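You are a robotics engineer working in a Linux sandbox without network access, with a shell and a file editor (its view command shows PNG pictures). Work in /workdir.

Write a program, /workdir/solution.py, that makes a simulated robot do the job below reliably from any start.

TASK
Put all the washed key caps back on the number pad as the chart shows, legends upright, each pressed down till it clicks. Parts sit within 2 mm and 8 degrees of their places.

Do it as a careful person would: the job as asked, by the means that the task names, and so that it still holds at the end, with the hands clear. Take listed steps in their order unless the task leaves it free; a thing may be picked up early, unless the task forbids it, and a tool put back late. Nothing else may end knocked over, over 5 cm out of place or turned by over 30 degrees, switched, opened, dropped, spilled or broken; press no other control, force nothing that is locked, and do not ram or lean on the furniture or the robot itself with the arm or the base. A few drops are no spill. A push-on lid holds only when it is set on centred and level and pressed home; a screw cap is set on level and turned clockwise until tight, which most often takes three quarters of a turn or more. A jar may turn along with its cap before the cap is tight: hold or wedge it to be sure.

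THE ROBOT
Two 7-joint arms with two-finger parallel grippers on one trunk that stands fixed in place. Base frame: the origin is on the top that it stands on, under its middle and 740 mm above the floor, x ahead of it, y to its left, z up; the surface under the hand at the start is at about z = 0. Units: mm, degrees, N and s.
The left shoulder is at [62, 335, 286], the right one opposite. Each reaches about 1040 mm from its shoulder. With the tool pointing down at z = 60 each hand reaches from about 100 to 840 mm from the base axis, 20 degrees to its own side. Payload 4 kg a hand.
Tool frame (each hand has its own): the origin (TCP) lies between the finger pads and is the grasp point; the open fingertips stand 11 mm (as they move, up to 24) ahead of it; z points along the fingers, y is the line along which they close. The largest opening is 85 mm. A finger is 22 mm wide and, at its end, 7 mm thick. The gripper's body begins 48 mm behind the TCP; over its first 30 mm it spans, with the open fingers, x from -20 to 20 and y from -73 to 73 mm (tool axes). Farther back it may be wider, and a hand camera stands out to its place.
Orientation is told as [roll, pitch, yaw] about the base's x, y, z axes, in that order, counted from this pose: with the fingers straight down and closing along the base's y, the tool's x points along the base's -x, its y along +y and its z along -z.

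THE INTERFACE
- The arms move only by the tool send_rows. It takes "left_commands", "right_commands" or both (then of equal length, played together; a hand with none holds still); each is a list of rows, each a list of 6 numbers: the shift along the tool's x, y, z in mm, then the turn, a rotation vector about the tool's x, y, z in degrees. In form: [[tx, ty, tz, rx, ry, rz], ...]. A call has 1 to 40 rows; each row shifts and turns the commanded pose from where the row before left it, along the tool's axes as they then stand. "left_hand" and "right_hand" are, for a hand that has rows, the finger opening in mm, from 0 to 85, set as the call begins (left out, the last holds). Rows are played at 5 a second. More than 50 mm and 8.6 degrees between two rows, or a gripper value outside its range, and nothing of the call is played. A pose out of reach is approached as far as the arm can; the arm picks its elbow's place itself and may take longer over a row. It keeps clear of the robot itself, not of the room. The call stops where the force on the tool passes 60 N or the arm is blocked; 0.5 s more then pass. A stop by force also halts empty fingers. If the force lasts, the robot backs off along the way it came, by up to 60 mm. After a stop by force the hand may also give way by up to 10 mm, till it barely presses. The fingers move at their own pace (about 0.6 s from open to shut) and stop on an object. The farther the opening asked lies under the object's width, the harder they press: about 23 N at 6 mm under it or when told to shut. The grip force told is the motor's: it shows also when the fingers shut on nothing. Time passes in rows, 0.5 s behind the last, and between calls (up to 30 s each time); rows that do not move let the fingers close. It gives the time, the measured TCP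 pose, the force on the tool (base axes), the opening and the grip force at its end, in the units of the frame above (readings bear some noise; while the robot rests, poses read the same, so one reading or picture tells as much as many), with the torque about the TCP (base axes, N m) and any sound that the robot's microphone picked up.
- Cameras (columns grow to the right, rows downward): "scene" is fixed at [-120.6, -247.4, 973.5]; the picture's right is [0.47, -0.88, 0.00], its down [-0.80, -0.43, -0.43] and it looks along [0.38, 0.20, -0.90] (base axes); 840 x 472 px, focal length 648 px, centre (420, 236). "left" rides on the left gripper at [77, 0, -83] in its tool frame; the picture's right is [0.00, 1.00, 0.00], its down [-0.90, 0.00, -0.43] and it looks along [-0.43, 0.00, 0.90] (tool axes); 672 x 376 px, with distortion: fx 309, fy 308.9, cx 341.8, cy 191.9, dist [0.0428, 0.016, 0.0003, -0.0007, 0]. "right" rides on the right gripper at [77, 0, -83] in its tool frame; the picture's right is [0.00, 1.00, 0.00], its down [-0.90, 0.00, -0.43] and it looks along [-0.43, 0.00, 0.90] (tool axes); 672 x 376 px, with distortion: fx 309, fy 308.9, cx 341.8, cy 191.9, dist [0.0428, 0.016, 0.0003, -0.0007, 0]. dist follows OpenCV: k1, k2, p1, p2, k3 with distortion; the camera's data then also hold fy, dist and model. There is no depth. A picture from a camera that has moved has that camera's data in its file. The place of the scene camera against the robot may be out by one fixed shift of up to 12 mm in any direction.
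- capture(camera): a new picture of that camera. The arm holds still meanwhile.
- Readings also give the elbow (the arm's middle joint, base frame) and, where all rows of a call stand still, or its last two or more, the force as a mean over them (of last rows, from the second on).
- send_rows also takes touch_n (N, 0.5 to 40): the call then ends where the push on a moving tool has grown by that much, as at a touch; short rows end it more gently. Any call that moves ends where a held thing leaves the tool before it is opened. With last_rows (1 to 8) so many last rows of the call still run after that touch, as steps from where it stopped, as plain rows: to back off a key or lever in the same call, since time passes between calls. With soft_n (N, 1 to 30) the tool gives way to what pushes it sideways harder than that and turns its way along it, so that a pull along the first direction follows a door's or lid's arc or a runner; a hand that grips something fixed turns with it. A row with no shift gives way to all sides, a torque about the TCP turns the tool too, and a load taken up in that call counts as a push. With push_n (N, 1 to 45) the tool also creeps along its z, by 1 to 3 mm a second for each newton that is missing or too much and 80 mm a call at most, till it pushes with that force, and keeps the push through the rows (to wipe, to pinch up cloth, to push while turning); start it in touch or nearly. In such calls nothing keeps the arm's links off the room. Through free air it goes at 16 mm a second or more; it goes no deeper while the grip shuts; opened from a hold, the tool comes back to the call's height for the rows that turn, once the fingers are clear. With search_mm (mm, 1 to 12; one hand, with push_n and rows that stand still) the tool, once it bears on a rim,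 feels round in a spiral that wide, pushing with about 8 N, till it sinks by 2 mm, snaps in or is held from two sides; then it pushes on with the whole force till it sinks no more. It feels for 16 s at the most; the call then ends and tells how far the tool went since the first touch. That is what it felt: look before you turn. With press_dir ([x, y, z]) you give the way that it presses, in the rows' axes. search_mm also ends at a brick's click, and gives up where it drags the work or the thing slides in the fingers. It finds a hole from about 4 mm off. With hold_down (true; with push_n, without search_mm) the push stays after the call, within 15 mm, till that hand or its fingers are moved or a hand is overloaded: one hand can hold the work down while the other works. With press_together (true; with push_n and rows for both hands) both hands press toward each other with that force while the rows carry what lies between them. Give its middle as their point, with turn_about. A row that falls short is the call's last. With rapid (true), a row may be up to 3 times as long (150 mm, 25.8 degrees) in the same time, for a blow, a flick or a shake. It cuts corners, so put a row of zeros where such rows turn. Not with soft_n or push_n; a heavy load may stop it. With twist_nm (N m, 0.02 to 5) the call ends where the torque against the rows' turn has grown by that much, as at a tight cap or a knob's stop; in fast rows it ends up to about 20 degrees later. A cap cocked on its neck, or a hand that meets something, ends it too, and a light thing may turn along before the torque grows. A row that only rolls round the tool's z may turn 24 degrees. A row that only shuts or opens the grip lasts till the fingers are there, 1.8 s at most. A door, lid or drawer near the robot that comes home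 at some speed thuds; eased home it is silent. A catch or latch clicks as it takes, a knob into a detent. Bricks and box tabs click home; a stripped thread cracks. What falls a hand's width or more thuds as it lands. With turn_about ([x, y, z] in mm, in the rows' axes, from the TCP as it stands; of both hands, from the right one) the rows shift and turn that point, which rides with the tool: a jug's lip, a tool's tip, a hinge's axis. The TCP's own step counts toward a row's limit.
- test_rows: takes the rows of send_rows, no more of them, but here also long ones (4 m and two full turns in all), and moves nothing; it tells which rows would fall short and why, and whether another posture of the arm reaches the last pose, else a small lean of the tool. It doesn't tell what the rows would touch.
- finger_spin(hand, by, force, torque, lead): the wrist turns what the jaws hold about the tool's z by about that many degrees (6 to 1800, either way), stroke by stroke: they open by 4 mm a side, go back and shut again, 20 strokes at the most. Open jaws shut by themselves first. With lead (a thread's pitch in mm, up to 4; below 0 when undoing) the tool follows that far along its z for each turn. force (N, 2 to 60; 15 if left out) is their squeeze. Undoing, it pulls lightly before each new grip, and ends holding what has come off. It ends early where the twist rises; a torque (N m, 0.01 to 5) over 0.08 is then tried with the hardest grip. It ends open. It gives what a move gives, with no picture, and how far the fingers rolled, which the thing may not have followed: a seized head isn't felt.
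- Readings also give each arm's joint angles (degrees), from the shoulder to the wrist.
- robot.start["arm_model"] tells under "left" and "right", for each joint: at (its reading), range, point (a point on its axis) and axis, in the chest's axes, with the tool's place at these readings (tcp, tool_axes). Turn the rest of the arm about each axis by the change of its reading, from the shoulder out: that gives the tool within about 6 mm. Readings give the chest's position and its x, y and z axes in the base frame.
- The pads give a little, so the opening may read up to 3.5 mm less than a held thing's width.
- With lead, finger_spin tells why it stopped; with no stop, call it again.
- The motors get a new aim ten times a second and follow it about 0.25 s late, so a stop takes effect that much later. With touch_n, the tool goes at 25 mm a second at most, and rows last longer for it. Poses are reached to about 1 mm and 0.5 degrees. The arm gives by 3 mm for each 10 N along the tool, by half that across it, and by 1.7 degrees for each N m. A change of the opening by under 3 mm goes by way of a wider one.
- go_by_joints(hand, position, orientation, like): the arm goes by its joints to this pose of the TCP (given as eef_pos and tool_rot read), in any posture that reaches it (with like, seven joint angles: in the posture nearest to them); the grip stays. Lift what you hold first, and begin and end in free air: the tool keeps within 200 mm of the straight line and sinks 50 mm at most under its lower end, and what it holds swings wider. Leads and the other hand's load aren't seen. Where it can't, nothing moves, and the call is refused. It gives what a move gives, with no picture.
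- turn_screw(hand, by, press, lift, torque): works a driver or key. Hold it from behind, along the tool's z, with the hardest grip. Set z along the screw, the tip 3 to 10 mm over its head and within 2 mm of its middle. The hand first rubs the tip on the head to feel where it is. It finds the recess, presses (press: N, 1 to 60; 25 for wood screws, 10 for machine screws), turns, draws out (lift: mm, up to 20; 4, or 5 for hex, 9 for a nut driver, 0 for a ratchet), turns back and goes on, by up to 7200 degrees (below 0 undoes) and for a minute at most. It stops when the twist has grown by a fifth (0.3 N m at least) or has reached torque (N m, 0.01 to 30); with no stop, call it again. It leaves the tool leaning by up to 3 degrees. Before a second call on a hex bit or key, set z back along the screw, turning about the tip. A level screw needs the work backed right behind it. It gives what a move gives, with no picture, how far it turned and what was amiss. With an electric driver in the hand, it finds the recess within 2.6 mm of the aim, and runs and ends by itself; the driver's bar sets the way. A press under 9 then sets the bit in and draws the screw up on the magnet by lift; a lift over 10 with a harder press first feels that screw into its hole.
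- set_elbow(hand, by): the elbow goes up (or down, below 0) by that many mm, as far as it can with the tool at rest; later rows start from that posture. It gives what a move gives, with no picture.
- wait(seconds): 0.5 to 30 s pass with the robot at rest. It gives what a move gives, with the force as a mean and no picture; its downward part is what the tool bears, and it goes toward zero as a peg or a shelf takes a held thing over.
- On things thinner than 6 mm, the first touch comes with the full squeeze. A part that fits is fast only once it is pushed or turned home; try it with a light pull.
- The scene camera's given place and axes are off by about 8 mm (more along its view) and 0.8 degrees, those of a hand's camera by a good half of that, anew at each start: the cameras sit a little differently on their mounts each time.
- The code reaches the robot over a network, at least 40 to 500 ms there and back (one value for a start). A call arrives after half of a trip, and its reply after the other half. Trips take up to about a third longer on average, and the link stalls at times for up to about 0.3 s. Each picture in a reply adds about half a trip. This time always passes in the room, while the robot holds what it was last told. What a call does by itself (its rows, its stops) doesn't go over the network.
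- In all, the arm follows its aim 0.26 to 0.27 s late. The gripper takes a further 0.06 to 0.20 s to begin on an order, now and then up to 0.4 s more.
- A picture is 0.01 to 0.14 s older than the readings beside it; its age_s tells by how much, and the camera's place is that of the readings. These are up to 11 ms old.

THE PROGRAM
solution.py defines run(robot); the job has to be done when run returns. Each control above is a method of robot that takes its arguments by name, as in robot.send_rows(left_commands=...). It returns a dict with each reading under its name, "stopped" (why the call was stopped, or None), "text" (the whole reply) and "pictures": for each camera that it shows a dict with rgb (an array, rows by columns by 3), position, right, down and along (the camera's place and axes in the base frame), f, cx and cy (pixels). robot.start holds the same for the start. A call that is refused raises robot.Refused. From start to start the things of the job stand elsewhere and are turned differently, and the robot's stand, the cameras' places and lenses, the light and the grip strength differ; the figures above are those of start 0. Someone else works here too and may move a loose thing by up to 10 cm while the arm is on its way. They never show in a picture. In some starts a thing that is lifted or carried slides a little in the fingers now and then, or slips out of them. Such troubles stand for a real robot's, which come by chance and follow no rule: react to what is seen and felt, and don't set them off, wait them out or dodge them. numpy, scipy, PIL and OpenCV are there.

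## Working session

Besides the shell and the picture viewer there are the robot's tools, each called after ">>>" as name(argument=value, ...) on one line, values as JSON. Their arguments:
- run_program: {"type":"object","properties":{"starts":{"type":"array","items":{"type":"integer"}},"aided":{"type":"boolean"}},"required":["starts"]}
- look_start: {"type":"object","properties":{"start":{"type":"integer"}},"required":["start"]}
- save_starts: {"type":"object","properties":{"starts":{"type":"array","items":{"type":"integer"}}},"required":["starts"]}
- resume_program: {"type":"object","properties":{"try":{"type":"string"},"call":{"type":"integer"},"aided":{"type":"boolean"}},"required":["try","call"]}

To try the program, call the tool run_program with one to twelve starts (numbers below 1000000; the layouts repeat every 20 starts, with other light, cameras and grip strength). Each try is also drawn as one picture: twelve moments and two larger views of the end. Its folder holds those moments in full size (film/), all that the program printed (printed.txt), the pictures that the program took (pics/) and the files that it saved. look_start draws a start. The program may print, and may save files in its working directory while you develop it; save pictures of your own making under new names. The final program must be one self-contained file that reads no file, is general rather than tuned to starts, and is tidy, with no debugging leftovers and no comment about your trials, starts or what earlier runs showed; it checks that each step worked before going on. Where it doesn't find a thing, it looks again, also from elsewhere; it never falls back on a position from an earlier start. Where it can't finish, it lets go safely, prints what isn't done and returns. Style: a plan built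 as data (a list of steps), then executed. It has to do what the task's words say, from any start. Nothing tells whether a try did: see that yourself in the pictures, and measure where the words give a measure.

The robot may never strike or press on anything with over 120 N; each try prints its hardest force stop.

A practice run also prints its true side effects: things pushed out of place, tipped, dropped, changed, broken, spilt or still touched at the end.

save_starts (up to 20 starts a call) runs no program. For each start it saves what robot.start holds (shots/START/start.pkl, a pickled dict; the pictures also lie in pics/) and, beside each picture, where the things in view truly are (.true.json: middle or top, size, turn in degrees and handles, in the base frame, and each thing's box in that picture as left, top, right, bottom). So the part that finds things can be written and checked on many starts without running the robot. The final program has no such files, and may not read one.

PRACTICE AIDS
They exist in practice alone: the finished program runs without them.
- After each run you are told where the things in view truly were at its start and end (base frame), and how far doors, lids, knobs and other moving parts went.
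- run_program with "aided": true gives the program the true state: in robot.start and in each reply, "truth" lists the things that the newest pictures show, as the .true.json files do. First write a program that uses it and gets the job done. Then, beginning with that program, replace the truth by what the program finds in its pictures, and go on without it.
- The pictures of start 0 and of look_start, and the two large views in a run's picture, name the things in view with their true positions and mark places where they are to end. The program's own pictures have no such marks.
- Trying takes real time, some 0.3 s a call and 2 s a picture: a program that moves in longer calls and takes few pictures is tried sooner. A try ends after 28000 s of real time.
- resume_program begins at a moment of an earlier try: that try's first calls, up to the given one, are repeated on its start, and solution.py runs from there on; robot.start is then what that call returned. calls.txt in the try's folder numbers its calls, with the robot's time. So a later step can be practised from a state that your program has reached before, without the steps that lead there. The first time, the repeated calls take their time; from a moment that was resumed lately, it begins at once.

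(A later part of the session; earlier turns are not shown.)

>>> run_program(starts=[48,50,59,41])

```text
start 48: the program ran to its end; ended at 2871 s after 1018 calls; force stops 0; side effects: none; picture: runs/013_start48/film.png
truly, at the start (base frame, mm): lock key cap middle [350.0, 36.0, 9.0], turned 122.0 degrees; star key cap middle [362.0, -356.0, 9.0], turned -158.0 degrees; back key cap middle [71.0, 72.0, 9.0], turned -17.0 degrees; seven key cap middle [182.0, -421.0, 9.0], turned 166.0 degrees; eight key cap middle [301.0, 109.0, 9.0], turned 67.0 degrees; nine key cap middle [90.0, -161.0, 9.0], turned -161.0 degrees; minus key cap middle [358.0, -177.0, 9.0], turned -17.0 degrees; four key cap middle [141.0, 75.0, 9.0], turned -8.0 degrees; five key cap middle [119.0, -106.0, 9.0], turned -169.0 degrees; six key cap middle [350.0, -100.0, 9.0], turned 93.0 degrees; plus key cap middle [133.0, -184.0, 9.0], turned -55.0 degrees; one key cap middle [374.0, -280.0, 9.0], turned -123.0 degrees; two key cap middle [63.0, -49.0, 9.0], turned 147.0 degrees; enter key cap middle [130.0, -421.0, 9.0], turned 100.0 degrees; zero key cap middle [191.0, 108.0, 9.0], turned -62.0 degrees; point key cap middle [366.0, -221.0, 9.0], turned 48.0 degrees
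truly, at the end (base frame, mm): lock key cap middle [288.0, -133.0, 17.0], turned -90.0 degrees; slash key cap middle [288.0, -152.0, 17.0], turned -90.0 degrees; star key cap middle [288.0, -171.0, 17.0], turned -90.0 degrees; back key cap middle [288.0, -190.0, 17.0], turned -90.0 degrees; seven key cap middle [269.0, -133.0, 17.0], turned -90.0 degrees; eight key cap middle [269.0, -152.0, 17.0], turned -90.0 degrees; nine key cap middle [269.0, -171.0, 17.0], turned -90.0 degrees; minus key cap middle [269.0, -190.0, 17.0], turned -90.0 degrees; four key cap middle [250.0, -133.0, 17.0], turned -90.0 degrees; five key cap middle [250.0, -152.0, 17.0], turned -90.0 degrees; six key cap middle [250.0, -171.0, 17.0], turned -90.0 degrees; plus key cap middle [250.0, -190.0, 17.0], turned -90.0 degrees; one key cap middle [231.0, -133.0, 17.0], turned -90.0 degrees; two key cap middle [231.0, -152.0, 17.0], turned -90.0 degrees; three key cap middle [231.0, -171.0, 17.0], turned -89.0 degrees; enter key cap middle [221.0, -190.0, 17.0], turned -90.0 degrees
Trouble in the step insert: the left arm stopped on its way (stopped (left hand): the held thing left the tool; the commanded pose is now the measured one).
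Trouble in the step insert: the left arm stopped on its way (stopped (left hand): the held thing left the tool; the commanded pose is now the measured one).
Trouble in the step insert: the cap sits badly in the fingers.
Trouble in the step insert: the left arm stopped on its way (stopped (left hand): the held thing left the tool; the commanded pose is now the measured one).
Trouble in the step insert: the left arm stopped on its way (stopped (left hand): the held thing left the tool; the commanded pose is now the measured one).
Trouble in the step press: the cap Back doesn't click.
All caps are on the pad.

start 50: the program ran to its end; ended at 3407 s after 1063 calls; force stops 0; side effects: none; picture: runs/013_start50/film.png
truly, at the start (base frame, mm): lock key cap middle [193.0, 157.0, 9.0], turned 67.0 degrees; slash key cap middle [91.0, -227.0, 9.0], turned 73.0 degrees; star key cap middle [211.0, -103.0, 9.0], turned 146.0 degrees; back key cap middle [341.0, 215.0, 9.0], turned 70.0 degrees; seven key cap middle [388.0, -347.0, 9.0], turned -104.0 degrees; eight key cap middle [242.0, 211.0, 9.0], turned 30.0 degrees; nine key cap middle [182.0, 30.0, 9.0], turned -77.0 degrees; minus key cap middle [409.0, 97.0, 9.0], turned -40.0 degrees; four key cap middle [161.0, -59.0, 9.0], turned -147.0 degrees; five key cap middle [168.0, -213.0, 9.0], turned 170.0 degrees; six key cap middle [493.0, 172.0, 9.0], turned -171.0 degrees; plus key cap middle [411.0, -175.0, 9.0], turned 171.0 degrees; one key cap middle [314.0, -331.0, 9.0], turned -80.0 degrees; two key cap middle [269.0, -4.0, 9.0], turned 80.0 degrees; three key cap middle [404.0, -298.0, 9.0], turned 86.0 degrees; enter key cap middle [111.0, -58.0, 9.0], turned -31.0 degrees
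truly, at the end (base frame, mm): lock key cap middle [338.0, -33.0, 17.0], turned -91.0 degrees; slash key cap middle [338.0, -52.0, 17.0], turned -90.0 degrees; star key cap middle [337.0, -71.0, 17.0], turned -91.0 degrees; back key cap middle [337.0, -90.0, 17.0], turned -91.0 degrees; seven key cap middle [319.0, -32.0, 17.0], turned -92.0 degrees; eight key cap middle [319.0, -51.0, 17.0], turned -91.0 degrees; nine key cap middle [318.0, -70.0, 17.0], turned -91.0 degrees; minus key cap middle [318.0, -89.0, 17.0], turned -92.0 degrees; four key cap middle [300.0, -32.0, 17.0], turned -90.0 degrees; five key cap middle [300.0, -51.0, 17.0], turned -91.0 degrees; six key cap middle [299.0, -70.0, 17.0], turned -91.0 degrees; plus key cap middle [299.0, -89.0, 17.0], turned -91.0 degrees; one key cap middle [281.0, -32.0, 17.0], turned -91.0 degrees; two key cap middle [281.0, -51.0, 17.0], turned -91.0 degrees; three key cap middle [280.0, -70.0, 17.0], turned -91.0 degrees; enter key cap middle [270.0, -88.0, 17.0], turned -90.0 degrees
Trouble in the step examine: there is no room to grip the cap 6 yet.
Trouble in the step examine: there is no room to grip the cap 6 yet.
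Trouble in the step examine: there is no room to grip the cap 6 yet.
Trouble in the step examine: no camera gets a view.
Trouble in the step examine: no camera gets a view.
Trouble in the step examine: no camera gets a view.
Trouble in the step examine: no camera gets a view.
Trouble in the step examine: no camera gets a view.
All caps are on the pad.

start 59: the program ran to its end; ended at 2893 s after 999 calls; force stops 0; side effects: wr video plug supply was pushed out of place; picture: runs/013_start59/film.png
truly, at the start (base frame, mm): lock key cap middle [410.0, -296.0, 9.0], turned 94.0 degrees; slash key cap middle [185.0, 4.0, 9.0], turned -23.0 degrees; star key cap middle [401.0, -142.0, 9.0], turned 167.0 degrees; back key cap middle [416.0, 94.0, 9.0], turned 58.0 degrees; seven key cap middle [273.0, -450.0, 9.0], turned -175.0 degrees; eight key cap middle [211.0, -137.0, 9.0], turned 172.0 degrees; nine key cap middle [418.0, -198.0, 9.0], turned -12.0 degrees; minus key cap middle [159.0, 103.0, 9.0], turned 149.0 degrees; four key cap middle [310.0, 116.0, 9.0], turned -97.0 degrees; five key cap middle [390.0, -280.0, 9.0], turned 107.0 degrees; six key cap middle [392.0, -35.0, 9.0], turned 109.0 degrees; plus key cap middle [301.0, -222.0, 9.0], turned 17.0 degrees; one key cap middle [316.0, -454.0, 9.0], turned -138.0 degrees; two key cap middle [355.0, 112.0, 9.0], turned 140.0 degrees; enter key cap middle [146.0, -275.0, 9.0], turned -172.0 degrees; zero key cap middle [115.0, -200.0, 9.0], turned -13.0 degrees
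truly, at the end (base frame, mm): lock key cap middle [339.0, -132.0, 17.0], turned -90.0 degrees; slash key cap middle [339.0, -151.0, 17.0], turned -89.0 degrees; star key cap middle [340.0, -170.0, 17.0], turned -89.0 degrees; back key cap middle [340.0, -189.0, 17.0], turned -89.0 degrees; seven key cap middle [320.0, -133.0, 17.0], turned -88.0 degrees; eight key cap middle [320.0, -152.0, 17.0], turned -89.0 degrees; nine key cap middle [320.0, -171.0, 17.0], turned -89.0 degrees; minus key cap middle [321.0, -190.0, 17.0], turned -88.0 degrees; four key cap middle [301.0, -133.0, 17.0], turned -89.0 degrees; five key cap middle [301.0, -152.0, 17.0], turned -89.0 degrees; six key cap middle [301.0, -171.0, 17.0], turned -89.0 degrees; plus key cap middle [302.0, -190.0, 17.0], turned -89.0 degrees; one key cap middle [282.0, -133.0, 17.0], turned -89.0 degrees; two key cap middle [282.0, -152.0, 17.0], turned -89.0 degrees; three key cap middle [282.0, -171.0, 17.0], turned -89.0 degrees; enter key cap middle [273.0, -191.0, 17.0], turned -89.0 degrees
Trouble in the step examine: there is no room to grip the cap 5 yet.
Trouble in the step pick: the fingers met something on their way down.
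Trouble in the step pick: the fingers met something on their way down.
Trouble in the step pick: the fingers met something on their way down.
Trouble in the step pick: the fingers didn't close on the cap.
Trouble in the step pick: the fingers didn't close on the cap.
Trouble in the step pick: the fingers didn't close on the cap.
Trouble in the step pick: the fingers didn't close on the cap.
Trouble in the step pick: the fingers didn't close on the cap.
Trouble in the step pick: the fingers didn't close on the cap.
Trouble in the step pick: the fingers didn't close on the cap.
Trouble in the step pick: the fingers didn't close on the cap.
All caps are on the pad.

start 41: the program ran to its end; ended at 1334 s after 525 calls; force stops 0; side effects: none; picture: runs/013_start41/film.png
truly, at the start (base frame, mm): lock key cap middle [182.0, -16.0, 9.0], turned -29.0 degrees; slash key cap middle [143.0, -63.0, 9.0], turned 51.0 degrees; star key cap middle [207.0, -61.0, 9.0], turned -169.0 degrees; back key cap middle [388.0, 247.0, 9.0], turned -11.0 degrees; seven key cap middle [129.0, 43.0, 9.0], turned 167.0 degrees; eight key cap middle [406.0, 189.0, 9.0], turned 53.0 degrees; nine key cap middle [188.0, 151.0, 9.0], turned 122.0 degrees; minus key cap middle [325.0, 275.0, 9.0], turned 92.0 degrees; four key cap middle [197.0, 43.0, 9.0], turned 88.0 degrees; five key cap middle [393.0, -195.0, 9.0], turned -99.0 degrees; six key cap middle [393.0, 47.0, 9.0], turned -59.0 degrees; plus key cap middle [337.0, -297.0, 9.0], turned -71.0 degrees; one key cap middle [287.0, -294.0, 9.0], turned -45.0 degrees; two key cap middle [402.0, -68.0, 9.0], turned -39.0 degrees; three key cap middle [404.0, -268.0, 9.0], turned -120.0 degrees; enter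 key cap middle [156.0, -126.0, 9.0], turned 119.0 degrees
truly, at the end (base frame, mm): slash key cap middle [338.0, 1.0, 17.0], turned -88.0 degrees; star key cap middle [338.0, -18.0, 17.0], turned -90.0 degrees; back key cap middle [338.0, -37.0, 17.0], turned -91.0 degrees; eight key cap middle [319.0, 1.0, 17.0], turned -91.0 degrees; nine key cap middle [319.0, -18.0, 17.0], turned -87.0 degrees; minus key cap middle [319.0, -37.0, 17.0], turned -91.0 degrees; four key cap middle [300.0, 21.0, 17.0], turned -90.0 degrees; five key cap middle [273.0, 130.0, 21.0], turned 46.0 degrees; six key cap middle [300.0, -18.0, 17.0], turned -90.0 degrees; plus key cap middle [300.0, -37.0, 17.0], turned -91.0 degrees; one key cap middle [281.0, 21.0, 17.0], turned -90.0 degrees; two key cap middle [281.0, 2.0, 17.0], turned -91.0 degrees; three key cap middle [281.0, -17.0, 17.0], turned -90.0 degrees; enter key cap middle [272.0, -37.0, 17.0], turned -90.0 degrees; zero key cap middle [262.0, 11.0, 17.0], turned -91.0 degrees; point key cap middle [262.0, -17.0, 17.0], turned -90.0 degrees
free way.
Trying another view: the right arm finds no free way.
Trying another view: the right arm finds no free way.
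Trouble in the step check_pad: no camera gets a view.
Trying another view: the right arm finds no free way.
Trying another view: the right arm finds no free way.
Trying another view: the right arm finds no free way.
Trying another view: the right arm finds no free way.
Trying another view: the right arm finds no free way.
Trying another view: the right arm finds no free way.
Trying another view: the right arm finds no free way.
Trying another view: the right arm finds no free way.
Trouble in the step check_pad: no camera gets a view.
Trying another view: the right arm finds no free way.
Trying another view: the right arm finds no free way.
Trying another view: the right arm finds no free way.
Trying another view: the right arm finds no free way.
Trying another view: the right arm finds no free way.
Trying another view: the right arm finds no free way.
Trying another view: the right arm finds no free way.
Trying another view: the right arm finds no free way.
Trouble in the step check_pad: no camera gets a view.
Trying another view: the right arm finds no free way.
Trying another view: the right arm finds no free way.
Trying another view: the right arm finds no free way.
Trying another view: the right arm finds no free way.
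Trying another view: the right arm finds no free way.
Trying another view: the right arm finds no free way.
Trying another view: the right arm finds no free way.
Trying another view: the right arm finds no free way.
Trouble in the step check_pad: no camera gets a view.
Trying another view: the right arm finds no free way.
Trying another view: the right arm finds no free way.
Trying another view: the right arm finds no free way.
Trying another view: the right arm finds no free way.
Trying another view: the right arm finds no free way.
Trying another view: the right arm finds no free way.
Trying another view: the right arm finds no free way.
Trying another view: the right arm finds no free way.
Trouble in the step check_pad: no camera gets a view.
Trouble in the step finish: the right arm finds no free way.
Trouble in the step finish: the right arm finds no free way.
Trouble in the step finish: the right arm finds no free way.
Trouble in the step finish: the right arm finds no free way.
Trouble in the step finish: the right arm finds no free way.
Trouble in the step finish: the right arm finds no free way.
Not on the pad: 5
```

```bash
cd /workdir && grep -E 'PRINT|identify|grip |survey|cal |STEP (check|go_on|lay|set_down|finish)' runs/013_start41/log.txt | grep -v "Trying another" | cut -c1-220 | head -120
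```

```text
[74]  cal 8 [300.03  -9.17  15.4   -0.    -0.   -90.69] [ 1.56  4.67 -2.3   0.6  -0.2   0.56] 0.55
[130]  cal 8 [300.37 -10.3   15.4   -0.    -0.   -90.46] [-1.17 -1.47  4.77  0.15 -0.45  0.33] 0.75
[130] STEP survey #51
[232]  survey 2 17 [(322, 280, 1.0), (384, 250, 1.0), (198, 214, 1.0), (402, 190, 1.0), (188, 150, 1.0), (116, 118, 1.0), (108, 88, 1.0), (394, 50, 1.0), (198, 42, 1.0), (130, 42, 1.0), (178, -12, 1.0), (138, -60, 1.0), 
[259]  identify 2 - square [325.4 275.6   9. ] tilt 0.0 m 0.95 sh 0.83 sc 27.4 1.4s
[259]  grip left straight lean 0 hold [ 0.   0.  28.7] open 25.0 hover 50 cost 3.6 neighbours [] 0.4s
[297] PRINT - is on.
[310]  identify 2 Back square [388.2 247.7   9. ] tilt 0.0 m 0.91 sh 0.80 sc 27.2 1.3s
[311]  grip left straight lean 0 hold [ 0.   0.  28.7] open 25.0 hover 50 cost 1.5 neighbours ['8'] 0.4s
[339] PRINT Back is on.
[357]  identify 2 Del square [196.1 206.9   9. ] tilt 0.0 m 0.91 sh 0.84 sc 28.8 3.2s
[359]  grip right straight lean 0 hold [ 0.   0.  28.7] open 25.0 hover 50 cost 1.4 neighbours ['9'] 0.3s
[389] PRINT Del is on.
[402]  identify 2 8 square [405.8 188.9   9. ] tilt 0.0 m 0.97 sh 0.80 sc 30.4 3.0s
[402]  grip right straight lean 0 hold [ 0.   0.  28.7] open 25.0 hover 50 cost 2.4 neighbours [] 0.5s
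[441] PRINT 8 is on.
[450]  identify 2 9 square [187.9 150.    9. ] tilt 0.0 m 0.94 sh 0.75 sc 27.6 1.8s
[450]  grip right straight lean 0 hold [ 0.   0.  28.7] open 25.0 hover 50 cost 2.1 neighbours [] 0.4s
[477] PRINT 9 is on.
[486]  identify 2 0 wide [112.4 102.6   9. ] tilt 0.0 m 0.95 sh 0.86 sc 45.2 1.6s
[487]  grip right straight lean 0 hold [ 0.   0.  28.7] open 25.0 hover 50 cost 2.3 neighbours ['7'] 0.5s
[510] PRINT 0 is on.
[523]  identify 2 6 square [393.4  46.2   9. ] tilt 0.0 m 0.95 sh 0.80 sc 30.1 1.6s
[524]  grip right straight lean 0 hold [ 0.   0.  28.7] open 25.0 hover 50 cost 2.0 neighbours [] 0.5s
[554] PRINT 6 is on.
[562]  identify 2 4 square [197.4  42.3   9. ] tilt 0.0 m 0.91 sh 0.76 sc 27.0 1.1s
[563]  grip right straight lean 0 hold [ 0.   0.  28.7] open 25.0 hover 50 cost 2.1 neighbours [] 0.4s
[587] PRINT 4 is on.
[598]  identify 2 7 square [129.1  42.7   9. ] tilt 0.0 m 0.94 sh 0.79 sc 27.1 1.4s
[599]  grip right straight lean 0 hold [ 0.   0.  28.7] open 25.0 hover 50 cost 1.9 neighbours [] 0.5s
[634] PRINT 7 is on.
[642]  identify 2 Num Lock square [182.8 -16.7   9. ] tilt 0.0 m 0.86 sh 0.71 sc 23.7 1.3s
[644]  grip right straight lean 0 hold [ 0.   0.  28.7] open 25.0 hover 50 cost 1.5 neighbours ['*'] 0.4s
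[675] PRINT Num Lock is on.
[685]  identify 2 / square [142.9 -63.3   9. ] tilt 0.0 m 0.97 sh 0.70 sc 26.3 1.4s
[689]  grip right straight lean 0 hold [ 0.   0.  28.7] open 25.0 hover 50 cost 2.3 neighbours ['*', 'Enter', 'Enter'] 0.4s
[722] PRINT / is on.
[731]  identify 2 * square [207.4 -61.1   9. ] tilt 0.0 m 0.93 sh 0.70 sc 23.7 1.4s
[733]  grip right straight lean 0 hold [ 0.   0.  28.7] open 25.0 hover 50 cost 1.7 neighbours ['Enter'] 0.4s
[765] PRINT * is on.
[779]  identify 2 2 square [401.9 -69.    9. ] tilt 0.0 m 0.94 sh 0.72 sc 26.2 1.2s
[789]  grip right SLANT lean 23 hold [-7.3  0.  22.4] open 25.0 hover 50 cost 1.6 neighbours [] 10.1s
[807] STEP lay #342 (array([400., -66.,  13.]), '2')
[823]  identify 2 2 square [ 270.2 -152.1   22. ] tilt 0.0 m 0.95 sh 0.89 sc 34.1 1.3s
[823]  grip right straight lean 0 hold [ 0.   0.  28.7] open 25.0 hover 50 cost 1.6 neighbours [] 0.4s
[848] PRINT 2 is on.
[856]  identify 2 Enter tall [ 155.7 -126.8    9. ] tilt 0.0 m 0.85 sh 0.84 sc 38.1 1.3s
[856]  grip left straight lean 0 hold [ 0.   0.  28.7] open 25.0 hover 50 cost 1.9 neighbours [] 0.4s
[898] PRINT Enter is on.
[908]  identify 2 None wide [ 380.7 -179.2    8.2] tilt 93.3 m 0.10 sh 0.29 sc -0.7 1.5s
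[921]  identify 2 3 square [ 403.9 -268.3    9. ] tilt 0.0 m 0.94 sh 0.85 sc 27.9 1.6s
[922]  grip right straight lean 0 hold [ 0.   0.  28.7] open 25.0 hover 50 cost 1.5 neighbours [] 0.4s
[949] PRINT 3 is on.
[957]  identify 2 1 square [ 287.2 -294.4    9. ] tilt 0.0 m 0.95 sh 0.77 sc 26.4 1.5s
[959]  grip left straight lean 0 hold [ 0.   0.  28.7] open 25.0 hover 50 cost 1.6 neighbours ['+'] 0.4s
[1001] PRINT 1 is on.
[1019]  identify 2 + square [ 336.6 -296.9    9. ] tilt 0.0 m 0.94 sh 0.67 sc 24.6 1.4s
[1019]  grip right straight lean 0 hold [ 0.   0.  28.7] open 25.0 hover 50 cost 1.8 neighbours [] 0.3s
[1052] PRINT + is on.
[1052] STEP check_pad #460
[1061] STEP go_on #465
[1061] STEP survey #465
[1164]  survey 2 20 [(434, -256, 0.92), (56, -408, 0.71), (134, -410, 0.71), (320, 330, 0.58), (336, 320, 0.58), (296, -420, 0.83), (434, 146, 0.62), (406, 292, 0.58), (118, -414, 0.67), (482, 286, 0.62), (160, 312, 0.54
[1202]  identify 4 None square [ 439.7 -255.1    8.8] tilt 96.8 m 0.49 sh 0.60 sc 13.6 4.7s
[1203]  grip right SLANT lean 8 hold [-25.4   0.   -4.3] open 25.0 hover 105 cost 10.7 neighbours [] 1.4s
[1215] STEP lay #520 (array([ 434., -256.,   13.]), None)
[1233] PRINT Trouble in the step examine: no camera gets a view.
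[1240] PRINT Trouble in the step examine: no camera gets a view.
[1246] PRINT Trouble in the step examine: no camera gets a view.
[1254] PRINT Trouble in the step examine: no camera gets a view.
[1262] PRINT Trouble in the step examine: no camera gets a view.
[1270] PRINT Trouble in the step examine: no camera gets a view.
[1277] PRINT Trouble in the step examine: no camera gets a view.
[1284] PRINT Trouble in the step examine: no camera gets a view.
[1294] PRINT Trouble in the step examine: no camera gets a view.
[1302] PRINT Trouble in the step examine: no camera gets a view.
[1311] PRINT Trouble in the step examine: no camera gets a view.
[1319] PRINT Trouble in the step examine: no camera gets a view.
[1326] PRINT Trouble in the step examine: no camera gets a view.
[1334] PRINT Trouble in the step examine: no camera gets a view.
[1342] PRINT Trouble in the step examine: no camera gets a view.
[1349] PRINT Trouble in the step examine: no camera gets a view.
[1356] PRINT Trouble in the step examine: no camera gets a view.
[1366] PRINT Trouble in the step examine: no camera gets a view.
[1374] PRINT Trouble in the step examine: no camera gets a view.
[1381] PRINT Trouble in the step examine: no camera gets a view.
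[1388] PRINT Trouble in the step examine: no camera gets a view.
[1397] PRINT Trouble in the step examine: no camera gets a view.
[1405] PRINT Trouble in the step examine: no camera gets a view.
[1411] PRINT Trouble in the step examine: no camera gets a view.
[1418] PRINT Trouble in the step examine: no camera gets a view.
[1429] PRINT Trouble in the step examine: no camera gets a view.
[1440] PRINT Trouble in the step examine: no camera gets a view.
[1450] PRINT Trouble in the step examine: no camera gets a view.
[1465] PRINT Trouble in the step examine: no camera gets a view.
[1477] PRINT Trouble in the step examine: no camera gets a view.
[1490] PRINT Trouble in the step examine: no camera gets a view.
[1500] PRINT Trouble in the step examine: no camera gets a view.
[1511] PRINT Trouble in the step examine: no camera gets a view.
[1518] PRINT Trouble in the step examine: no camera gets a view.
[1526] PRINT Trouble in the step examine: no camera gets a view.
[1534] PRINT Trouble in the step examine: no camera gets a view.
[1546] PRINT Trouble in the step examine: no camera gets a view.
[1555] PRINT Trouble in the step examine: no camera gets a view.
[1562] PRINT Trouble in the step examine: no camera gets a view.
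[1570] PRINT Trouble in the step examine: no camera gets a view.
[1579] PRINT Trouble in the step examine: no camera gets a view.
[1588] PRINT Trouble in the step examine: no camera gets a view.
[1596] PRINT Trouble in the step examine: no camera gets a view.
[1604] PRINT Trouble in the step examine: no camera gets a view.
[1612] PRINT Trouble in the step examine: no camera gets a view.
[1620] PRINT Trouble in the step examine: no camera gets a view.
[1628] PRINT Trouble in the step examine: no camera gets a view.
[1635] PRINT Trouble in the step examine: no camera gets a view.
[1642] PRINT Trouble in the step examine: no camera gets a view.
[1655] PRINT Trouble in the step examine: no camera gets a view.
[1664] PRINT Trouble in the step examine: no camera gets a view.
[1673] PRINT Trouble in the step examine: no camera gets a view.
[1682] PRINT Trouble in the step examine: no camera gets a view.
[1690] PRINT Trouble in the step examine: no camera gets a view.
```

View /workdir/runs/013_start41/film.png

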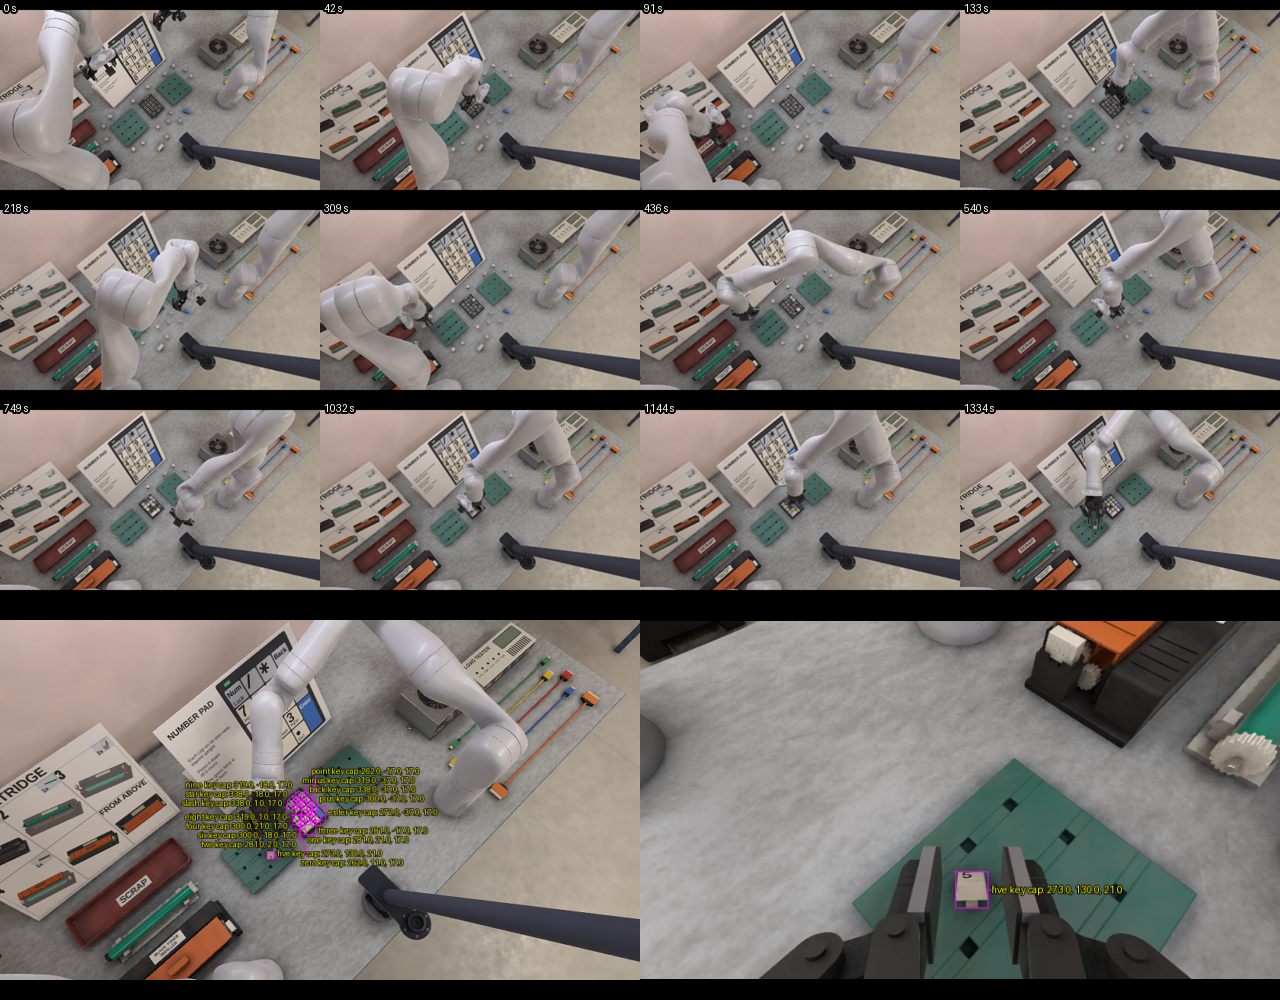

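```bash
cd /workdir && grep -n 'STEP lay #520' runs/013_start41/log.txt; awk '/identify 4 None square \[ 439/{f=1} f' runs/013_start41/log.txt | head -30 | cut -c1-260; grep -E 'survey' runs/013_start41/log.txt | cut -c1-1500
```

```text
690:[1215] STEP lay #520 (array([ 434., -256.,   13.]), None)
[1202]  identify 4 None square [ 439.7 -255.1    8.8] tilt 96.8 m 0.49 sh 0.60 sc 13.6 4.7s
[1203]  grip right SLANT lean 8 hold [-25.4   0.   -4.3] open 25.0 hover 105 cost 10.7 neighbours [] 1.4s
[1203] STEP pick #512 (array([ 434., -256.,   13.]), None)
[1206]   #513 send r 3 hand=25 t=1305.2 3.3s [ 422.1 -265.6   83.6] [  -0.1  -15.  -150. ] F [ 1.  -0.5 -0.6] gap 25.4   
[1208]   #514 go_b r   t=1308.1 1.5s [ 439.2 -254.5  139.8] [  0.    8.3 169.6] F [-0.2  0.4  0.4] gap 25.4   dj 2 
[1209]   #515 send r 11 ch_n=3 t=1311.0 1.3s [ 437.9 -254.4   85.3] [  0.1   8.2 169.6] F [0.4 0.6 0.1] gap 25.4   
[1210]   seen None square [ 440.  -255.2    8.8] tilt 96.8 m 0.00 sh 0.70 sc 14.9
[1210]  again [ 0.3 -0.1  0.   0.  -0.   0.3]
[1212]   #517 send r 15 ch_n=3 t=1314.9 2.3s [ 439.  -254.4   35.9] [  0.1   8.2 169.6] F [ 1.  -0.6  0.5] gap 25.4   
[1213]   #518 send r 1 ch_n=3 t=1315.7 0.5s [ 439.3 -254.4   35. ] [  0.1   8.2 169.6] F [-0.4  1.  -0.1] gap 25.4   
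[1213]  lower 0.08 miss [0.53 0.62]
[1214]   #519 send r 3 hand=0 t=1317.3 0.9s [ 439.2 -254.4   35. ] [  0.1   8.2 169.6] F [0.5 0.8 0.3] gap 18.1   
[1215]   #520 send r 3  t=1318.6 0.9s [ 439.9 -255.8  140.3] [  0.1   8.3 169.6] F [-0.3 -0.1 -0.2] gap 18.1   
[1215] STEP lay #520 (array([ 434., -256.,   13.]), None)
[1215]   REFUSED go_by_joints it found no way there; nothing moved
[1221]   #521 send r 32  t=1325.9 5.4s [285.5 116.3  91.2] [  0.2  52.4 -45.1] F [-0.5  0.1 -0.8] gap 18.1   
[1225]   keys send_rows ['stopped', 'text', 'clock', "right joints allow a turn about the tool's z of", 'chest position', 'chest axes', 'stopped in row 22 (right hand)', 'pictures']
[1225]   #522 send r 22 ch_n=2.5 t=1331.0 4.0s [285.5 116.7  39.1] [  0.1  52.4 -45.2] F [-0.7 -0.3  0.7] gap 18.1 TOUCH  
[1225]  lower 3.6 miss [ 0.38 -0.09]
[1226]   #523 send r 3 hand=25 t=1332.5 0.9s [285.5 116.7  39.1] [  0.1  52.4 -45.2] F [-0.4  0.4  0.6] gap 25.3   
[1227]   #524 send r 2  t=1333.5 1.1s [284.5 116.7  89.3] [  0.1  52.3 -45.3] F [-0.3  0.7  1.3] gap 25.3   
[1227] STEP examine #524 (array([272., 130.,  21.]), None)
[1228] PRINT Trying another view: the right arm finds no free way.
[1228] PRINT Trying another view: the right arm finds no free way.
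[1229] PRINT Trying another view: the right arm finds no free way.
[1230] PRINT Trying another view: the right arm finds no free way.
[1231] PRINT Trying another view: the right arm finds no free way.
[1231] PRINT Trying another view: the right arm finds no free way.
[1233] PRINT Trying another view: the right arm finds no free way.
[1233] PRINT Trying another view: the right arm finds no free way.
[130] STEP survey #51
[232]  survey 2 17 [(322, 280, 1.0), (384, 250, 1.0), (198, 214, 1.0), (402, 190, 1.0), (188, 150, 1.0), (116, 118, 1.0), (108, 88, 1.0), (394, 50, 1.0), (198, 42, 1.0), (130, 42, 1.0), (178, -12, 1.0), (138, -60, 1.0), (210, -62, 1.0), (400, -66, 1.0), (166, -112, 1.0), (140, -130, 1.0), (390, -198, 1.0), (410, -268, 1.0), (290, -290, 1.0), (338, -296, 1.0)] 28.6s
[1061] STEP survey #465
[1164]  survey 2 20 [(434, -256, 0.92), (56, -408, 0.71), (134, -410, 0.71), (320, 330, 0.58), (336, 320, 0.58), (296, -420, 0.83), (434, 146, 0.62), (406, 292, 0.58), (118, -414, 0.67), (482, 286, 0.62), (160, 312, 0.54), (276, 304, 0.67), (526, 232, 0.71), (468, -270, 0.62), (154, 330, 0.5)] 23.1s
```

```bash
cd /workdir && for s in 48 50 59; do echo == $s; grep -E 'PRINT|identify|grip |survey|cal |STEP (check|go_on|lay|set_down|finish)' runs/013_start$s/log.txt | grep -v "Trying another" | cut -c1-170 | awk '/is on/{printf "%s %s; ", $1,$3; next} /identify/{ if ($4!="None") next} /straight/{next} {print}' ; done | head -220
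```

```text
== 48
[90]  cal 8 [ 250.76 -160.17   15.4     0.      0.    -89.97] [-0.51  0.79 -4.72 -0.01  0.36 -0.11] 0.54
[139]  cal 7 [ 249.36 -159.77   15.4     0.      0.    -89.69] [ 0.31 -2.13 -1.64 -0.16  0.63 -0.64] 0.53
[139] STEP survey #50
[227]  survey 2 22 [(296, 110, 1.0), (138, 78, 1.0), (66, 76, 1.0), (76, 72, 1.0), (346, 40, 1.0), (62, -52, 0.88), (348, -102, 1.0), (122, -108, 1.0), (92, -164, 1.0), (
[264] PRINT Trouble in the step insert: the left arm stopped on its way (stopped (left hand): the held thing left the tool; the commanded pose is now the measured one).
[264] STEP check_pad #92
[285]  identify 2 None wide [280.9  90.5   8.2] tilt 52.7 m 0.16 sh 0.29 sc -9.5 1.6s
[326] 4; [360] PRINT Trouble in the step insert: the left arm stopped on its way (stopped (left hand): the held thing left the tool; the commanded pose is now the measured one).
[360] STEP check_pad #136
[382]  identify 2 None wide [67.4 56.  18.3] tilt 96.8 m 0.17 sh 0.12 sc -11.5 1.6s
[432] Num; [453]  grip left SLANT lean 30 hold [-16.1   0.   21. ] open 25.0 hover 105 cost 2.6 neighbours [] 7.3s
[465] STEP lay #181 (array([ 62., -52.,  13.]), '2')
[509] 2; [555] 6; [576] PRINT Trouble in the step insert: the cap sits badly in the fingers.
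[576] STEP lay #240 (array([ 122., -108.,   13.]), '5')
[619] 5; [639]  grip left SLANT lean 7 hold [-3.2  0.  20. ] open 25.0 hover 50 cost 0.9 neighbours ['+'] 8.4s
[654] STEP lay #275 (array([  92., -164.,   13.]), '9')
[702] 9; [768] -; [809] +; [836] PRINT Trouble in the step insert: the left arm stopped on its way (stopped (left hand): the held thing left the tool; the commanded pose is now the measured one).
[836] STEP check_pad #352
[853]  identify 2 None wide [ 379.3 -240.5   18.3] tilt 96.8 m 0.00 sh 0.18 sc -5.4 1.1s
[896] 1; [940] *; [960]  grip right SLANT lean 29 hold [ -0.  -22.4   7.3] open 25.0 hover 50 cost 8.7 neighbours ['Enter'] 2.0s
[971] STEP lay #415 (array([ 186., -420.,   13.]), '7')
[999]  grip right SLANT lean 15 hold [ -0.  -10.7  21.2] open 25.0 hover 50 cost 2.4 neighbours [] 3.8s
[1015] STEP lay #430 (array([222., -22.,  21.]), '7')
[1084] 7; [1106]  grip right SLANT lean 38 hold [ -0.  -10.7  21.2] open 25.0 hover 50 cost 4.9 neighbours [] 5.0s
[1120] STEP lay #468 (array([ 146., -424.,   13.]), 'Enter')
[1178] Enter; [1199]  grip right SLANT lean 15 hold [ 4.3 -0.  21.4] open 25.0 hover 50 cost 1.1 neighbours [] 5.4s
[1212] STEP lay #506 (array([ 294., -426.,   13.]), '3')
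[1270] 3; [1327] /; [1327] STEP check_pad #559
[1339] STEP go_on #564
[1339] STEP survey #564
[1449]  survey 2 22 [(352, -144, 1.0), (324, -230, 1.0), (246, -568, 0.88), (188, 120, 0.58), (6, -562, 0.58), (342, 138, 0.67), (88, -560, 0.67), (118, -600, 0.58), (288
[1485]  grip left SLANT lean 30 hold [-11.3   0.   20.4] open 25.0 hover 50 cost 1.9 neighbours [] 7.9s
[1501] STEP lay #613 (array([ 352., -144.,   13.]), 'Back')
[1537] PRINT Trouble in the step insert: the left arm stopped on its way (stopped (left hand): the held thing left the tool; the commanded pose is now the measured one).
[1537] STEP check_pad #630
[1592]  identify 4 None square [ 207.9 -309.6   21.2] tilt 52.7 m 0.46 sh 0.33 sc -3.3 18.5s
[1624]  grip right SLANT lean 15 hold [ 0.  26.   1.2] open 25.0 hover 50 cost 9.1 neighbours [] 3.0s
[1637] STEP lay #659 (array([ 324., -230.,   13.]), 'Del')
[1668]  grip right SLANT lean 15 hold [ 0.  10.7 21.2] open 25.0 hover 50 cost 2.0 neighbours [] 5.9s
[1680] STEP lay #674 (array([222., -23.,  20.]), 'Del')
[1738] Del; [1783]  identify 4 None square [ 234.9 -565.5    9. ] tilt 180.0 m 0.00 sh 0.30 sc -0.1 11.4s
[1831] 0; [1865]  identify 4 None wide [  -6.5 -571.8    9. ] tilt 180.0 m 0.00 sh 0.49 sc 13.3 6.3s
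[1893]  identify 4 None square [340.9 122.7   8.8] tilt 96.8 m 0.70 sh 0.64 sc 14.3 6.4s
[1895]  grip right SLANT lean 16 hold [-24.4   0.   -5.3] open 25.0 hover 105 cost 9.2 neighbours [] 1.9s
[1904] STEP lay #772 (array([342., 138.,  13.]), None)
[1929]  grip right SLANT lean 7 hold [ 0.  22.2  8. ] open 25.0 hover 50 cost 6.5 neighbours [] 2.8s
[1939] STEP lay #789 (array([225.,  26.,  22.]), '8')
[1962]  grip right SLANT lean 30 hold [ 0.  11.3 20.4] open 25.0 hover 50 cost 1.9 neighbours [] 4.7s
[1972] STEP lay #806 (array([265., -20.,  21.]), '8')
[2019] 8; [2053]  identify 4 None wide [  73.3 -571.7    9. ] tilt 180.0 m 0.00 sh 0.54 sc 18.3 9.2s
[2084]  identify 4 None wide [ 111.  -615.8    8.7] tilt 174.8 m 0.00 sh 0.48 sc 11.8 6.8s
[2111]  identify 4 None square [287.  177.3   8.6] tilt 91.3 m 0.23 sh 0.29 sc -0.7 6.3s
[2141]  identify 4 None wide [411.   13.7   8.2] tilt 173.6 m 0.00 sh 0.29 sc -0.7 7.8s
[2169]  identify 4 None wide [  74.1 -572.6    9.1] tilt 176.9 m 0.00 sh 0.52 sc 15.3 7.2s
[2194]  identify 4 None wide [277.8 195.2   9. ] tilt 180.0 m 0.00 sh 0.41 sc 7.6 6.0s
[2217]  identify 4 None wide [209.5 156.6   8.8] tilt 175.2 m 0.00 sh 0.43 sc 9.1 5.9s
[2237]  identify 4 None square [110.8 177.    8. ] tilt 98.9 m 0.00 sh 0.26 sc -1.7 6.6s
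[2268]  identify 4 None wide [142.4 156.5   8.8] tilt 96.8 m 0.11 sh 0.38 sc 2.1 7.6s
[2291]  identify 4 None wide [ 447.9 -368.4    8.8] tilt 96.8 m 0.00 sh 0.29 sc -0.7 6.4s
[2291] STEP check_pad #935
[2299] STEP go_on #939
[2299] STEP survey #939
[2375]  survey 2 24 [(196, -310, 1.0), (308, -578, 0.92), (422, 144, 0.5), (354, 142, 0.54), (482, 82, 0.67), (238, -562, 1.0), (168, -608, 0.5), (112, 178, 0.54), (24, -
[2417] PRINT Trouble in the step press: the cap Back doesn't click.
[2437] Back; [2437] STEP check_pad #1010
[2445] STEP go_on #1015
[2445] STEP finish #1015
[2450] PRINT All caps are on the pad.
== 50
[93]  cal 8 [300.22 -60.25  15.4    0.     0.   -89.72] [-3.86 -3.28  9.39 -0.53  0.01 -0.15] 0.3
[150]  cal 8 [299.55 -59.61  15.4   -0.    -0.   -90.15] [ 0.62 -0.58 12.18  0.   -0.12  0.11] 0.36
[150] STEP survey #51
[273]  survey 2 21 [(340, 220, 1.0), (238, 214, 1.0), (496, 170, 1.0), (194, 162, 1.0), (142, 150, 1.0), (154, 150, 1.0), (148, 124, 1.0), (406, 102, 0.96), (182, 32, 1.0
[333] Back; [352]  grip left SLANT lean 23 hold [-0.  -5.3 22.4] open 25.0 hover 50 cost 1.5 neighbours [] 7.0s
[365] STEP lay #114 (array([238., 214.,  13.]), '8')
[415] 8; [449] PRINT Trouble in the step examine: there is no room to grip the cap 6 yet.
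[501] Num; [546] 0; [570]  grip right SLANT lean 22 hold [-13.3   0.   20.4] open 25.0 hover 50 cost 1.9 neighbours [] 7.4s
[581] STEP lay #199 (array([406., 102.,  13.]), '-')
[631] -; [674] 9; [701]  identify 4 None square [268.8  -3.2   8.8] tilt 96.8 m 0.35 sh 0.65 sc 14.2 4.8s
[705]  grip right SLANT lean 1 hold [-18.    0.   -7.2] open 25.0 hover 50 cost 9.2 neighbours ['*'] 2.2s
[718] STEP lay #259 (array([268.,   0.,  13.]), None)
[750]  grip right SLANT lean 7 hold [-22.2   0.    8. ] open 25.0 hover 50 cost 6.5 neighbours [] 4.3s
[769] STEP lay #276 (array([276.,  72.,  22.]), '2')
[796]  grip right SLANT lean 8 hold [-11.1   0.   19.1] open 25.0 hover 50 cost 2.3 neighbours [] 3.6s
[809] STEP lay #291 (array([317., 116.,  20.]), '2')
[860] 2; [906] Del; [950] Enter; [995] 4; [1044] +; [1095] 5; [1126]  grip left SLANT lean 15 hold [ 4.3 -0.  21.4] open 25.0 hover 50 cost 1.1 neighbours [] 7.7s
[1148] STEP lay #438 (array([  86., -226.,   13.]), '/')
[1199] /; [1262] 3; [1307] 1; [1358] 7; [1373]  identify 2 None wide [ 300.  -466.2    8.8] tilt 96.8 m 0.00 sh 0.33 sc 1.8 1.6s
[1373] STEP check_pad #532
[1385] STEP go_on #536
[1385] STEP survey #536
[1495]  survey 2 20 [(498, 170, 1.0), (210, -106, 1.0), (56, -458, 0.71), (134, -460, 0.71), (338, 268, 0.58), (204, 240, 0.54), (438, 124, 0.67), (164, -500, 0.62), (406
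[1550] PRINT Trouble in the step examine: there is no room to grip the cap 6 yet.
[1603] *; [1637]  identify 4 None wide [  43.6 -471.9    8.4] tilt 175.5 m 0.00 sh 0.48 sc 12.4 4.7s
[1665]  identify 4 None wide [ 123.2 -471.7    9. ] tilt 180.0 m 0.00 sh 0.50 sc 14.9 7.6s
[1704]  identify 4 None wide [333. 282.   9.] tilt 180.0 m 0.00 sh 0.37 sc 5.1 5.3s
[1739]  identify 4 None wide [222.5 256.3   9.2] tilt 176.1 m 0.00 sh 0.41 sc 7.4 7.2s
[1766]  identify 4 None wide [446.1 106.6   9. ] tilt 180.0 m 0.00 sh 0.28 sc -1.4 7.0s
[1799]  identify 4 None wide [ 163.9 -515.5    9. ] tilt 180.0 m 0.00 sh 0.33 sc 2.2 7.1s
[1829]  identify 4 None wide [400.8 265.    8.7] tilt 92.8 m 0.18 sh 0.39 sc 5.4 6.7s
[1852]  identify 3 None square [537.7 190.8   7.8] tilt 108.1 m 0.00 sh 0.29 sc -0.4 4.7s
[1879]  identify 4 None wide [330.5 298.4   8.2] tilt 52.7 m 0.04 sh 0.44 sc 1.5 7.3s
[1909]  identify 4 None wide [193.9 257.3   9. ] tilt 180.0 m 0.00 sh 0.33 sc 2.2 7.5s
[1937]  identify 4 None wide [ 124.5 -472.3    9.7] tilt 175.9 m 0.00 sh 0.46 sc 10.9 7.1s
[1971]  identify 4 None wide [453.5 240.1   9.6] tilt 94.1 m 0.10 sh 0.45 sc 9.0 5.7s
[2002]  identify 4 None wide [189.6 256.5   8.2] tilt 176.5 m 0.00 sh 0.35 sc 3.6 7.0s
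[2030]  identify 4 None wide [268.9 267.6   9. ] tilt 180.0 m 0.00 sh 0.43 sc 9.5 6.1s
[2055]  identify 3 None square [ 494.2 -281.4    8.6] tilt 151.0 m 0.00 sh 0.26 sc -1.6 5.8s
[2055] STEP check_pad #760
[2066] STEP go_on #765
[2066] STEP survey #765
[2193]  survey 2 19 [(496, 170, 0.5), (148, 272, 0.54), (-30, -486, 0.5), (262, 544, 0.5), (332, 524, 0.54), (350, 524, 0.58), (-32, 80, 0.58), (366, -526, 0.5), (32, -29
[2223] PRINT Trouble in the step examine: there is no room to grip the cap 6 yet.
[2240]  identify 3 None square [160.3 265.4  15.4] tilt 119.1 m 0.00 sh 0.25 sc -2.2 4.9s
[2267]  identify 4 None wide [ -12.1 -494.4    9.4] tilt 174.5 m 0.00 sh 0.43 sc 8.9 5.5s
[2287]  identify 4 None wide [254.8 527.4   8. ] tilt 103.1 m 0.08 sh 0.44 sc 9.3 5.2s
[2304]  identify 4 None wide [338.2 511.7  18.3] tilt 93.6 m 0.12 sh 0.35 sc 2.6 4.9s
[2321]  identify 4 None wide [336.  512.1  19.1] tilt 93.8 m 0.00 sh 0.33 sc 1.7 5.0s
[2332]  identify 2 None wide [-12.3  60.6   8.2] tilt 52.7 m 0.14 sh 0.20 sc -7.1 1.5s
[2344]  identify 2 None wide [ 350.4 -545.4    9. ] tilt 180.0 m 0.00 sh 0.26 sc -2.3 1.1s
[2344] PRINT Trouble in the step examine: no camera gets a view.
[2344] PRINT Trouble in the step examine: no camera gets a view.
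[2344] PRINT Trouble in the step examine: no camera gets a view.
[2344] PRINT Trouble in the step examine: no camera gets a view.
[2344] PRINT Trouble in the step examine: no camera gets a view.
[2362]  identify 4 None wide [  44.  -471.7    8.9] tilt 173.0 m 0.00 sh 0.49 sc 13.1 5.9s
[2383]  identify 4 None wide [ 123.2 -471.3    9. ] tilt 180.0 m 0.00 sh 0.50 sc 15.7 7.2s
[2410]  identify 4 None square [353.2 281.    9. ] tilt 180.0 m 0.00 sh 0.29 sc -0.6 7.8s
[2443]  identify 4 None wide [462.1 243.6   9.3] tilt 174.7 m 0.00 sh 0.40 sc 6.5 8.6s
[2468]  identify 4 None wide [ 123.5 -471.7    9. ] tilt 180.0 m 0.00 sh 0.50 sc 15.4 6.3s
[2494]  identify 4 None wide [452.9 243.   10.1] tilt 173.3 m 0.00 sh 0.46 sc 10.9 7.2s
[2525]  identify 4 None wide [ 294.9 -471.8    8.6] tilt 175.3 m 0.00 sh 0.32 sc 1.3 7.1s
[2553]  identify 4 None wide [268.8 267.4   8.2] tilt 176.3 m 0.00 sh 0.38 sc 5.7 8.0s
[2584]  identify 4 None wide [ 165.5 -515.6    9. ] tilt 180.0 m 0.00 sh 0.43 sc 9.0 6.7s
[2615]  identify 4 None wide [421.6 243.7   9.7] tilt 102.5 m 0.06 sh 0.43 sc 7.9 6.6s
[2634]  identify 4 None wide [ 493.  -271.9    8.8] tilt 96.8 m 0.00 sh 0.25 sc -3.5 5.3s
[2658]  identify 4 None wide [192.6 256.7   9.1] tilt 173.4 m 0.00 sh 0.33 sc 2.2 6.5s
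[2658] STEP check_pad #985
[2666] STEP go_on #989
[2666] STEP survey #989
[2747]  survey 2 20 [(494, 172, 0.96), (456, 134, 0.71), (278, -466, 0.58), (152, 492, 0.58), (26, -288, 0.54), (170, 410, 0.71), (534, 184, 0.67), (260, 386, 0.21), (568
[2804] 6; [2804] STEP check_pad #1056
[2812] STEP go_on #1061
[2812] STEP finish #1061
[2815] PRINT All caps are on the pad.
== 59
[93]  cal 8 [ 300.28 -159.83   15.4    -0.     -0.    -90.1 ] [-1.72 -0.28  0.5  -0.41 -0.55  0.65] 0.72
[156]  cal 8 [ 299.87 -160.9    15.4     0.      0.    -89.91] [ 3.81  3.14 -4.5  -0.37  0.08 -0.11] 0.35
[156] STEP survey #51
[285]  survey 2 23 [(308, 118, 1.0), (354, 110, 1.0), (162, 100, 1.0), (410, 90, 1.0), (186, 6, 1.0), (390, -38, 1.0), (212, -144, 1.0), (402, -146, 1.0), (102, -194, 1.0
[331] 4; [382] 2; [438] -; [481] Back; [525] /; [572] 6; [618] 8; [663] *; [707] 0; [755] 9; [806] Del; [840]  identify 4 None square [ 301.5 -222.6    8.8] tilt 96.8 m 0.54 sh 0.62 sc 14.5 5.4s
[844]  grip left SLANT lean 14 hold [-24.    0.    3.2] open 25.0 hover 50 cost 6.5 neighbours [] 2.6s
[858] STEP lay #338 (array([ 298., -226.,   13.]), None)
[884]  grip left SLANT lean 8 hold [ -0.  -11.1  19.1] open 25.0 hover 50 cost 2.3 neighbours [] 4.5s
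[896] STEP lay #353 (array([ 270., -300.,   20.]), '+')
[952] +; [970]  grip right SLANT lean 37 hold [ -0.  -12.7  21.2] open 25.0 hover 50 cost 5.5 neighbours [] 6.6s
[985] STEP lay #392 (array([ 150., -258.,   13.]), 'Enter')
[1047] Enter; [1076] PRINT Trouble in the step examine: there is no room to grip the cap 5 yet.
[1112] PRINT Trouble in the step pick: the fingers met something on their way down.
[1144] PRINT Trouble in the step pick: the fingers met something on their way down.
[1176] PRINT Trouble in the step pick: the fingers met something on their way down.
[1197]  grip left SLANT lean 30 hold [ 0.   6.1 21. ] open 25.0 hover 50 cost 2.0 neighbours [] 6.4s
[1212] STEP lay #478 (array([ 410., -302.,   13.]), 'Num Lock')
[1265] Num; [1291]  grip right SLANT lean 38 hold [ -0.  -10.7  21.2] open 25.0 hover 50 cost 3.5 neighbours [] 6.3s
[1305] STEP lay #516 (array([ 124., -412.,   13.]), '3')
[1372] 3; [1400]  grip right SLANT lean 15 hold [-4.3  0.  21.4] open 25.0 hover 50 cost 1.1 neighbours ['1'] 5.7s
[1413] STEP lay #554 (array([ 274., -454.,   13.]), '7')
[1473] 7; [1525] 1; [1525] STEP check_pad #599
[1535] STEP go_on #604
[1535] STEP survey #604
[1655]  survey 2 23 [(382, -282, 1.0), (134, -562, 0.71), (60, -564, 0.71), (408, 140, 0.58), (168, -602, 0.75), (284, -566, 0.67), (342, 168, 0.62), (328, 170, 0.62), (4
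[1683]  grip left SLANT lean 1 hold [ 0.  24.   4.8] open 25.0 hover 50 cost 7.0 neighbours [] 3.0s
[1692] STEP lay #653 (array([ 382., -282.,   13.]), '5')
[1736] PRINT Trouble in the step pick: the fingers didn't close on the cap.
[1757] PRINT Trouble in the step pick: the fingers didn't close on the cap.
[1777] PRINT Trouble in the step pick: the fingers didn't close on the cap.
[1800] PRINT Trouble in the step pick: the fingers didn't close on the cap.
[1830]  identify 4 None wide [ 124.4 -573.3    9. ] tilt 180.0 m 0.00 sh 0.49 sc 13.1 7.5s
[1855]  identify 4 None wide [  43.5 -572.8    9. ] tilt 171.5 m 0.00 sh 0.55 sc 18.7 6.3s
[1856]  grip right SLANT lean 39 hold [  0.   16.2 -18.2] open 44.05 hover 75 cost 19.0 neighbours [] 0.9s
[1866] STEP lay #743 (array([  60., -564.,   13.]), None)
[1907]  identify 4 None square [320.4 -17.   21.8] tilt 96.8 m 0.37 sh 0.39 sc 2.9 7.4s
[1934]  identify 4 None wide [427.9 139.4   8.8] tilt 96.8 m 0.06 sh 0.41 sc 4.0 6.8s
[1961]  identify 4 None wide [ 165.6 -618.5    9. ] tilt 180.0 m 0.00 sh 0.47 sc 11.4 5.6s
[1979]  identify 3 None square [ 294.  -565.5    8.8] tilt 96.8 m 0.00 sh 0.25 sc -2.4 4.8s
[2005]  identify 4 None wide [351.  187.9   9. ] tilt 180.0 m 0.00 sh 0.36 sc 4.3 4.4s
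[2028]  identify 4 None wide [339.  188.3   8.8] tilt 96.8 m 0.00 sh 0.34 sc 2.9 4.9s
[2054]  identify 4 None wide [ 486.4 -389.5    8.1] tilt 102.1 m 0.00 sh 0.34 sc 3.0 6.5s
[2078]  identify 4 None wide [454.7 143.8   9. ] tilt 180.0 m 0.00 sh 0.48 sc 13.0 6.5s
[2110]  identify 4 None wide [523.2 104.1   8.1] tilt 90.9 m 0.00 sh 0.27 sc -1.5 9.3s
[2134]  identify 4 None wide [261. 157.   9.] tilt 180.0 m 0.00 sh 0.39 sc 6.3 5.6s
[2155]  identify 4 None wide [456.2  -6.1   7. ] tilt 167.3 m 0.00 sh 0.33 sc 1.8 6.4s
[2180]  identify 4 None wide [192.8 153.5   9. ] tilt 180.0 m 0.00 sh 0.33 sc 1.9 6.5s
[2180] STEP check_pad #869
[2188] STEP go_on #874
[2188] STEP survey #874
[2265]  survey 2 15 [(224, -578, 0.92), (268, -298, 1.0), (302, -30, 1.0), (320, -14, 1.0), (10, -584, 0.58), (52, -596, 0.62), (290, -564, 1.0), (134, -562, 0.71), (164,
[2281]  identify 2 None square [ 225.9 -590.8    8.8] tilt 96.8 m 0.21 sh 0.22 sc -6.5 1.4s
[2295] PRINT Trouble in the step pick: the fingers didn't close on the cap.
[2309] PRINT Trouble in the step pick: the fingers didn't close on the cap.
[2324] PRINT Trouble in the step pick: the fingers didn't close on the cap.
[2338] PRINT Trouble in the step pick: the fingers didn't close on the cap.
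[2384] 5; [2384] STEP check_pad #993
[2392] STEP go_on #998
[2392] STEP finish #998
[2395] PRINT All caps are on the pad.
```

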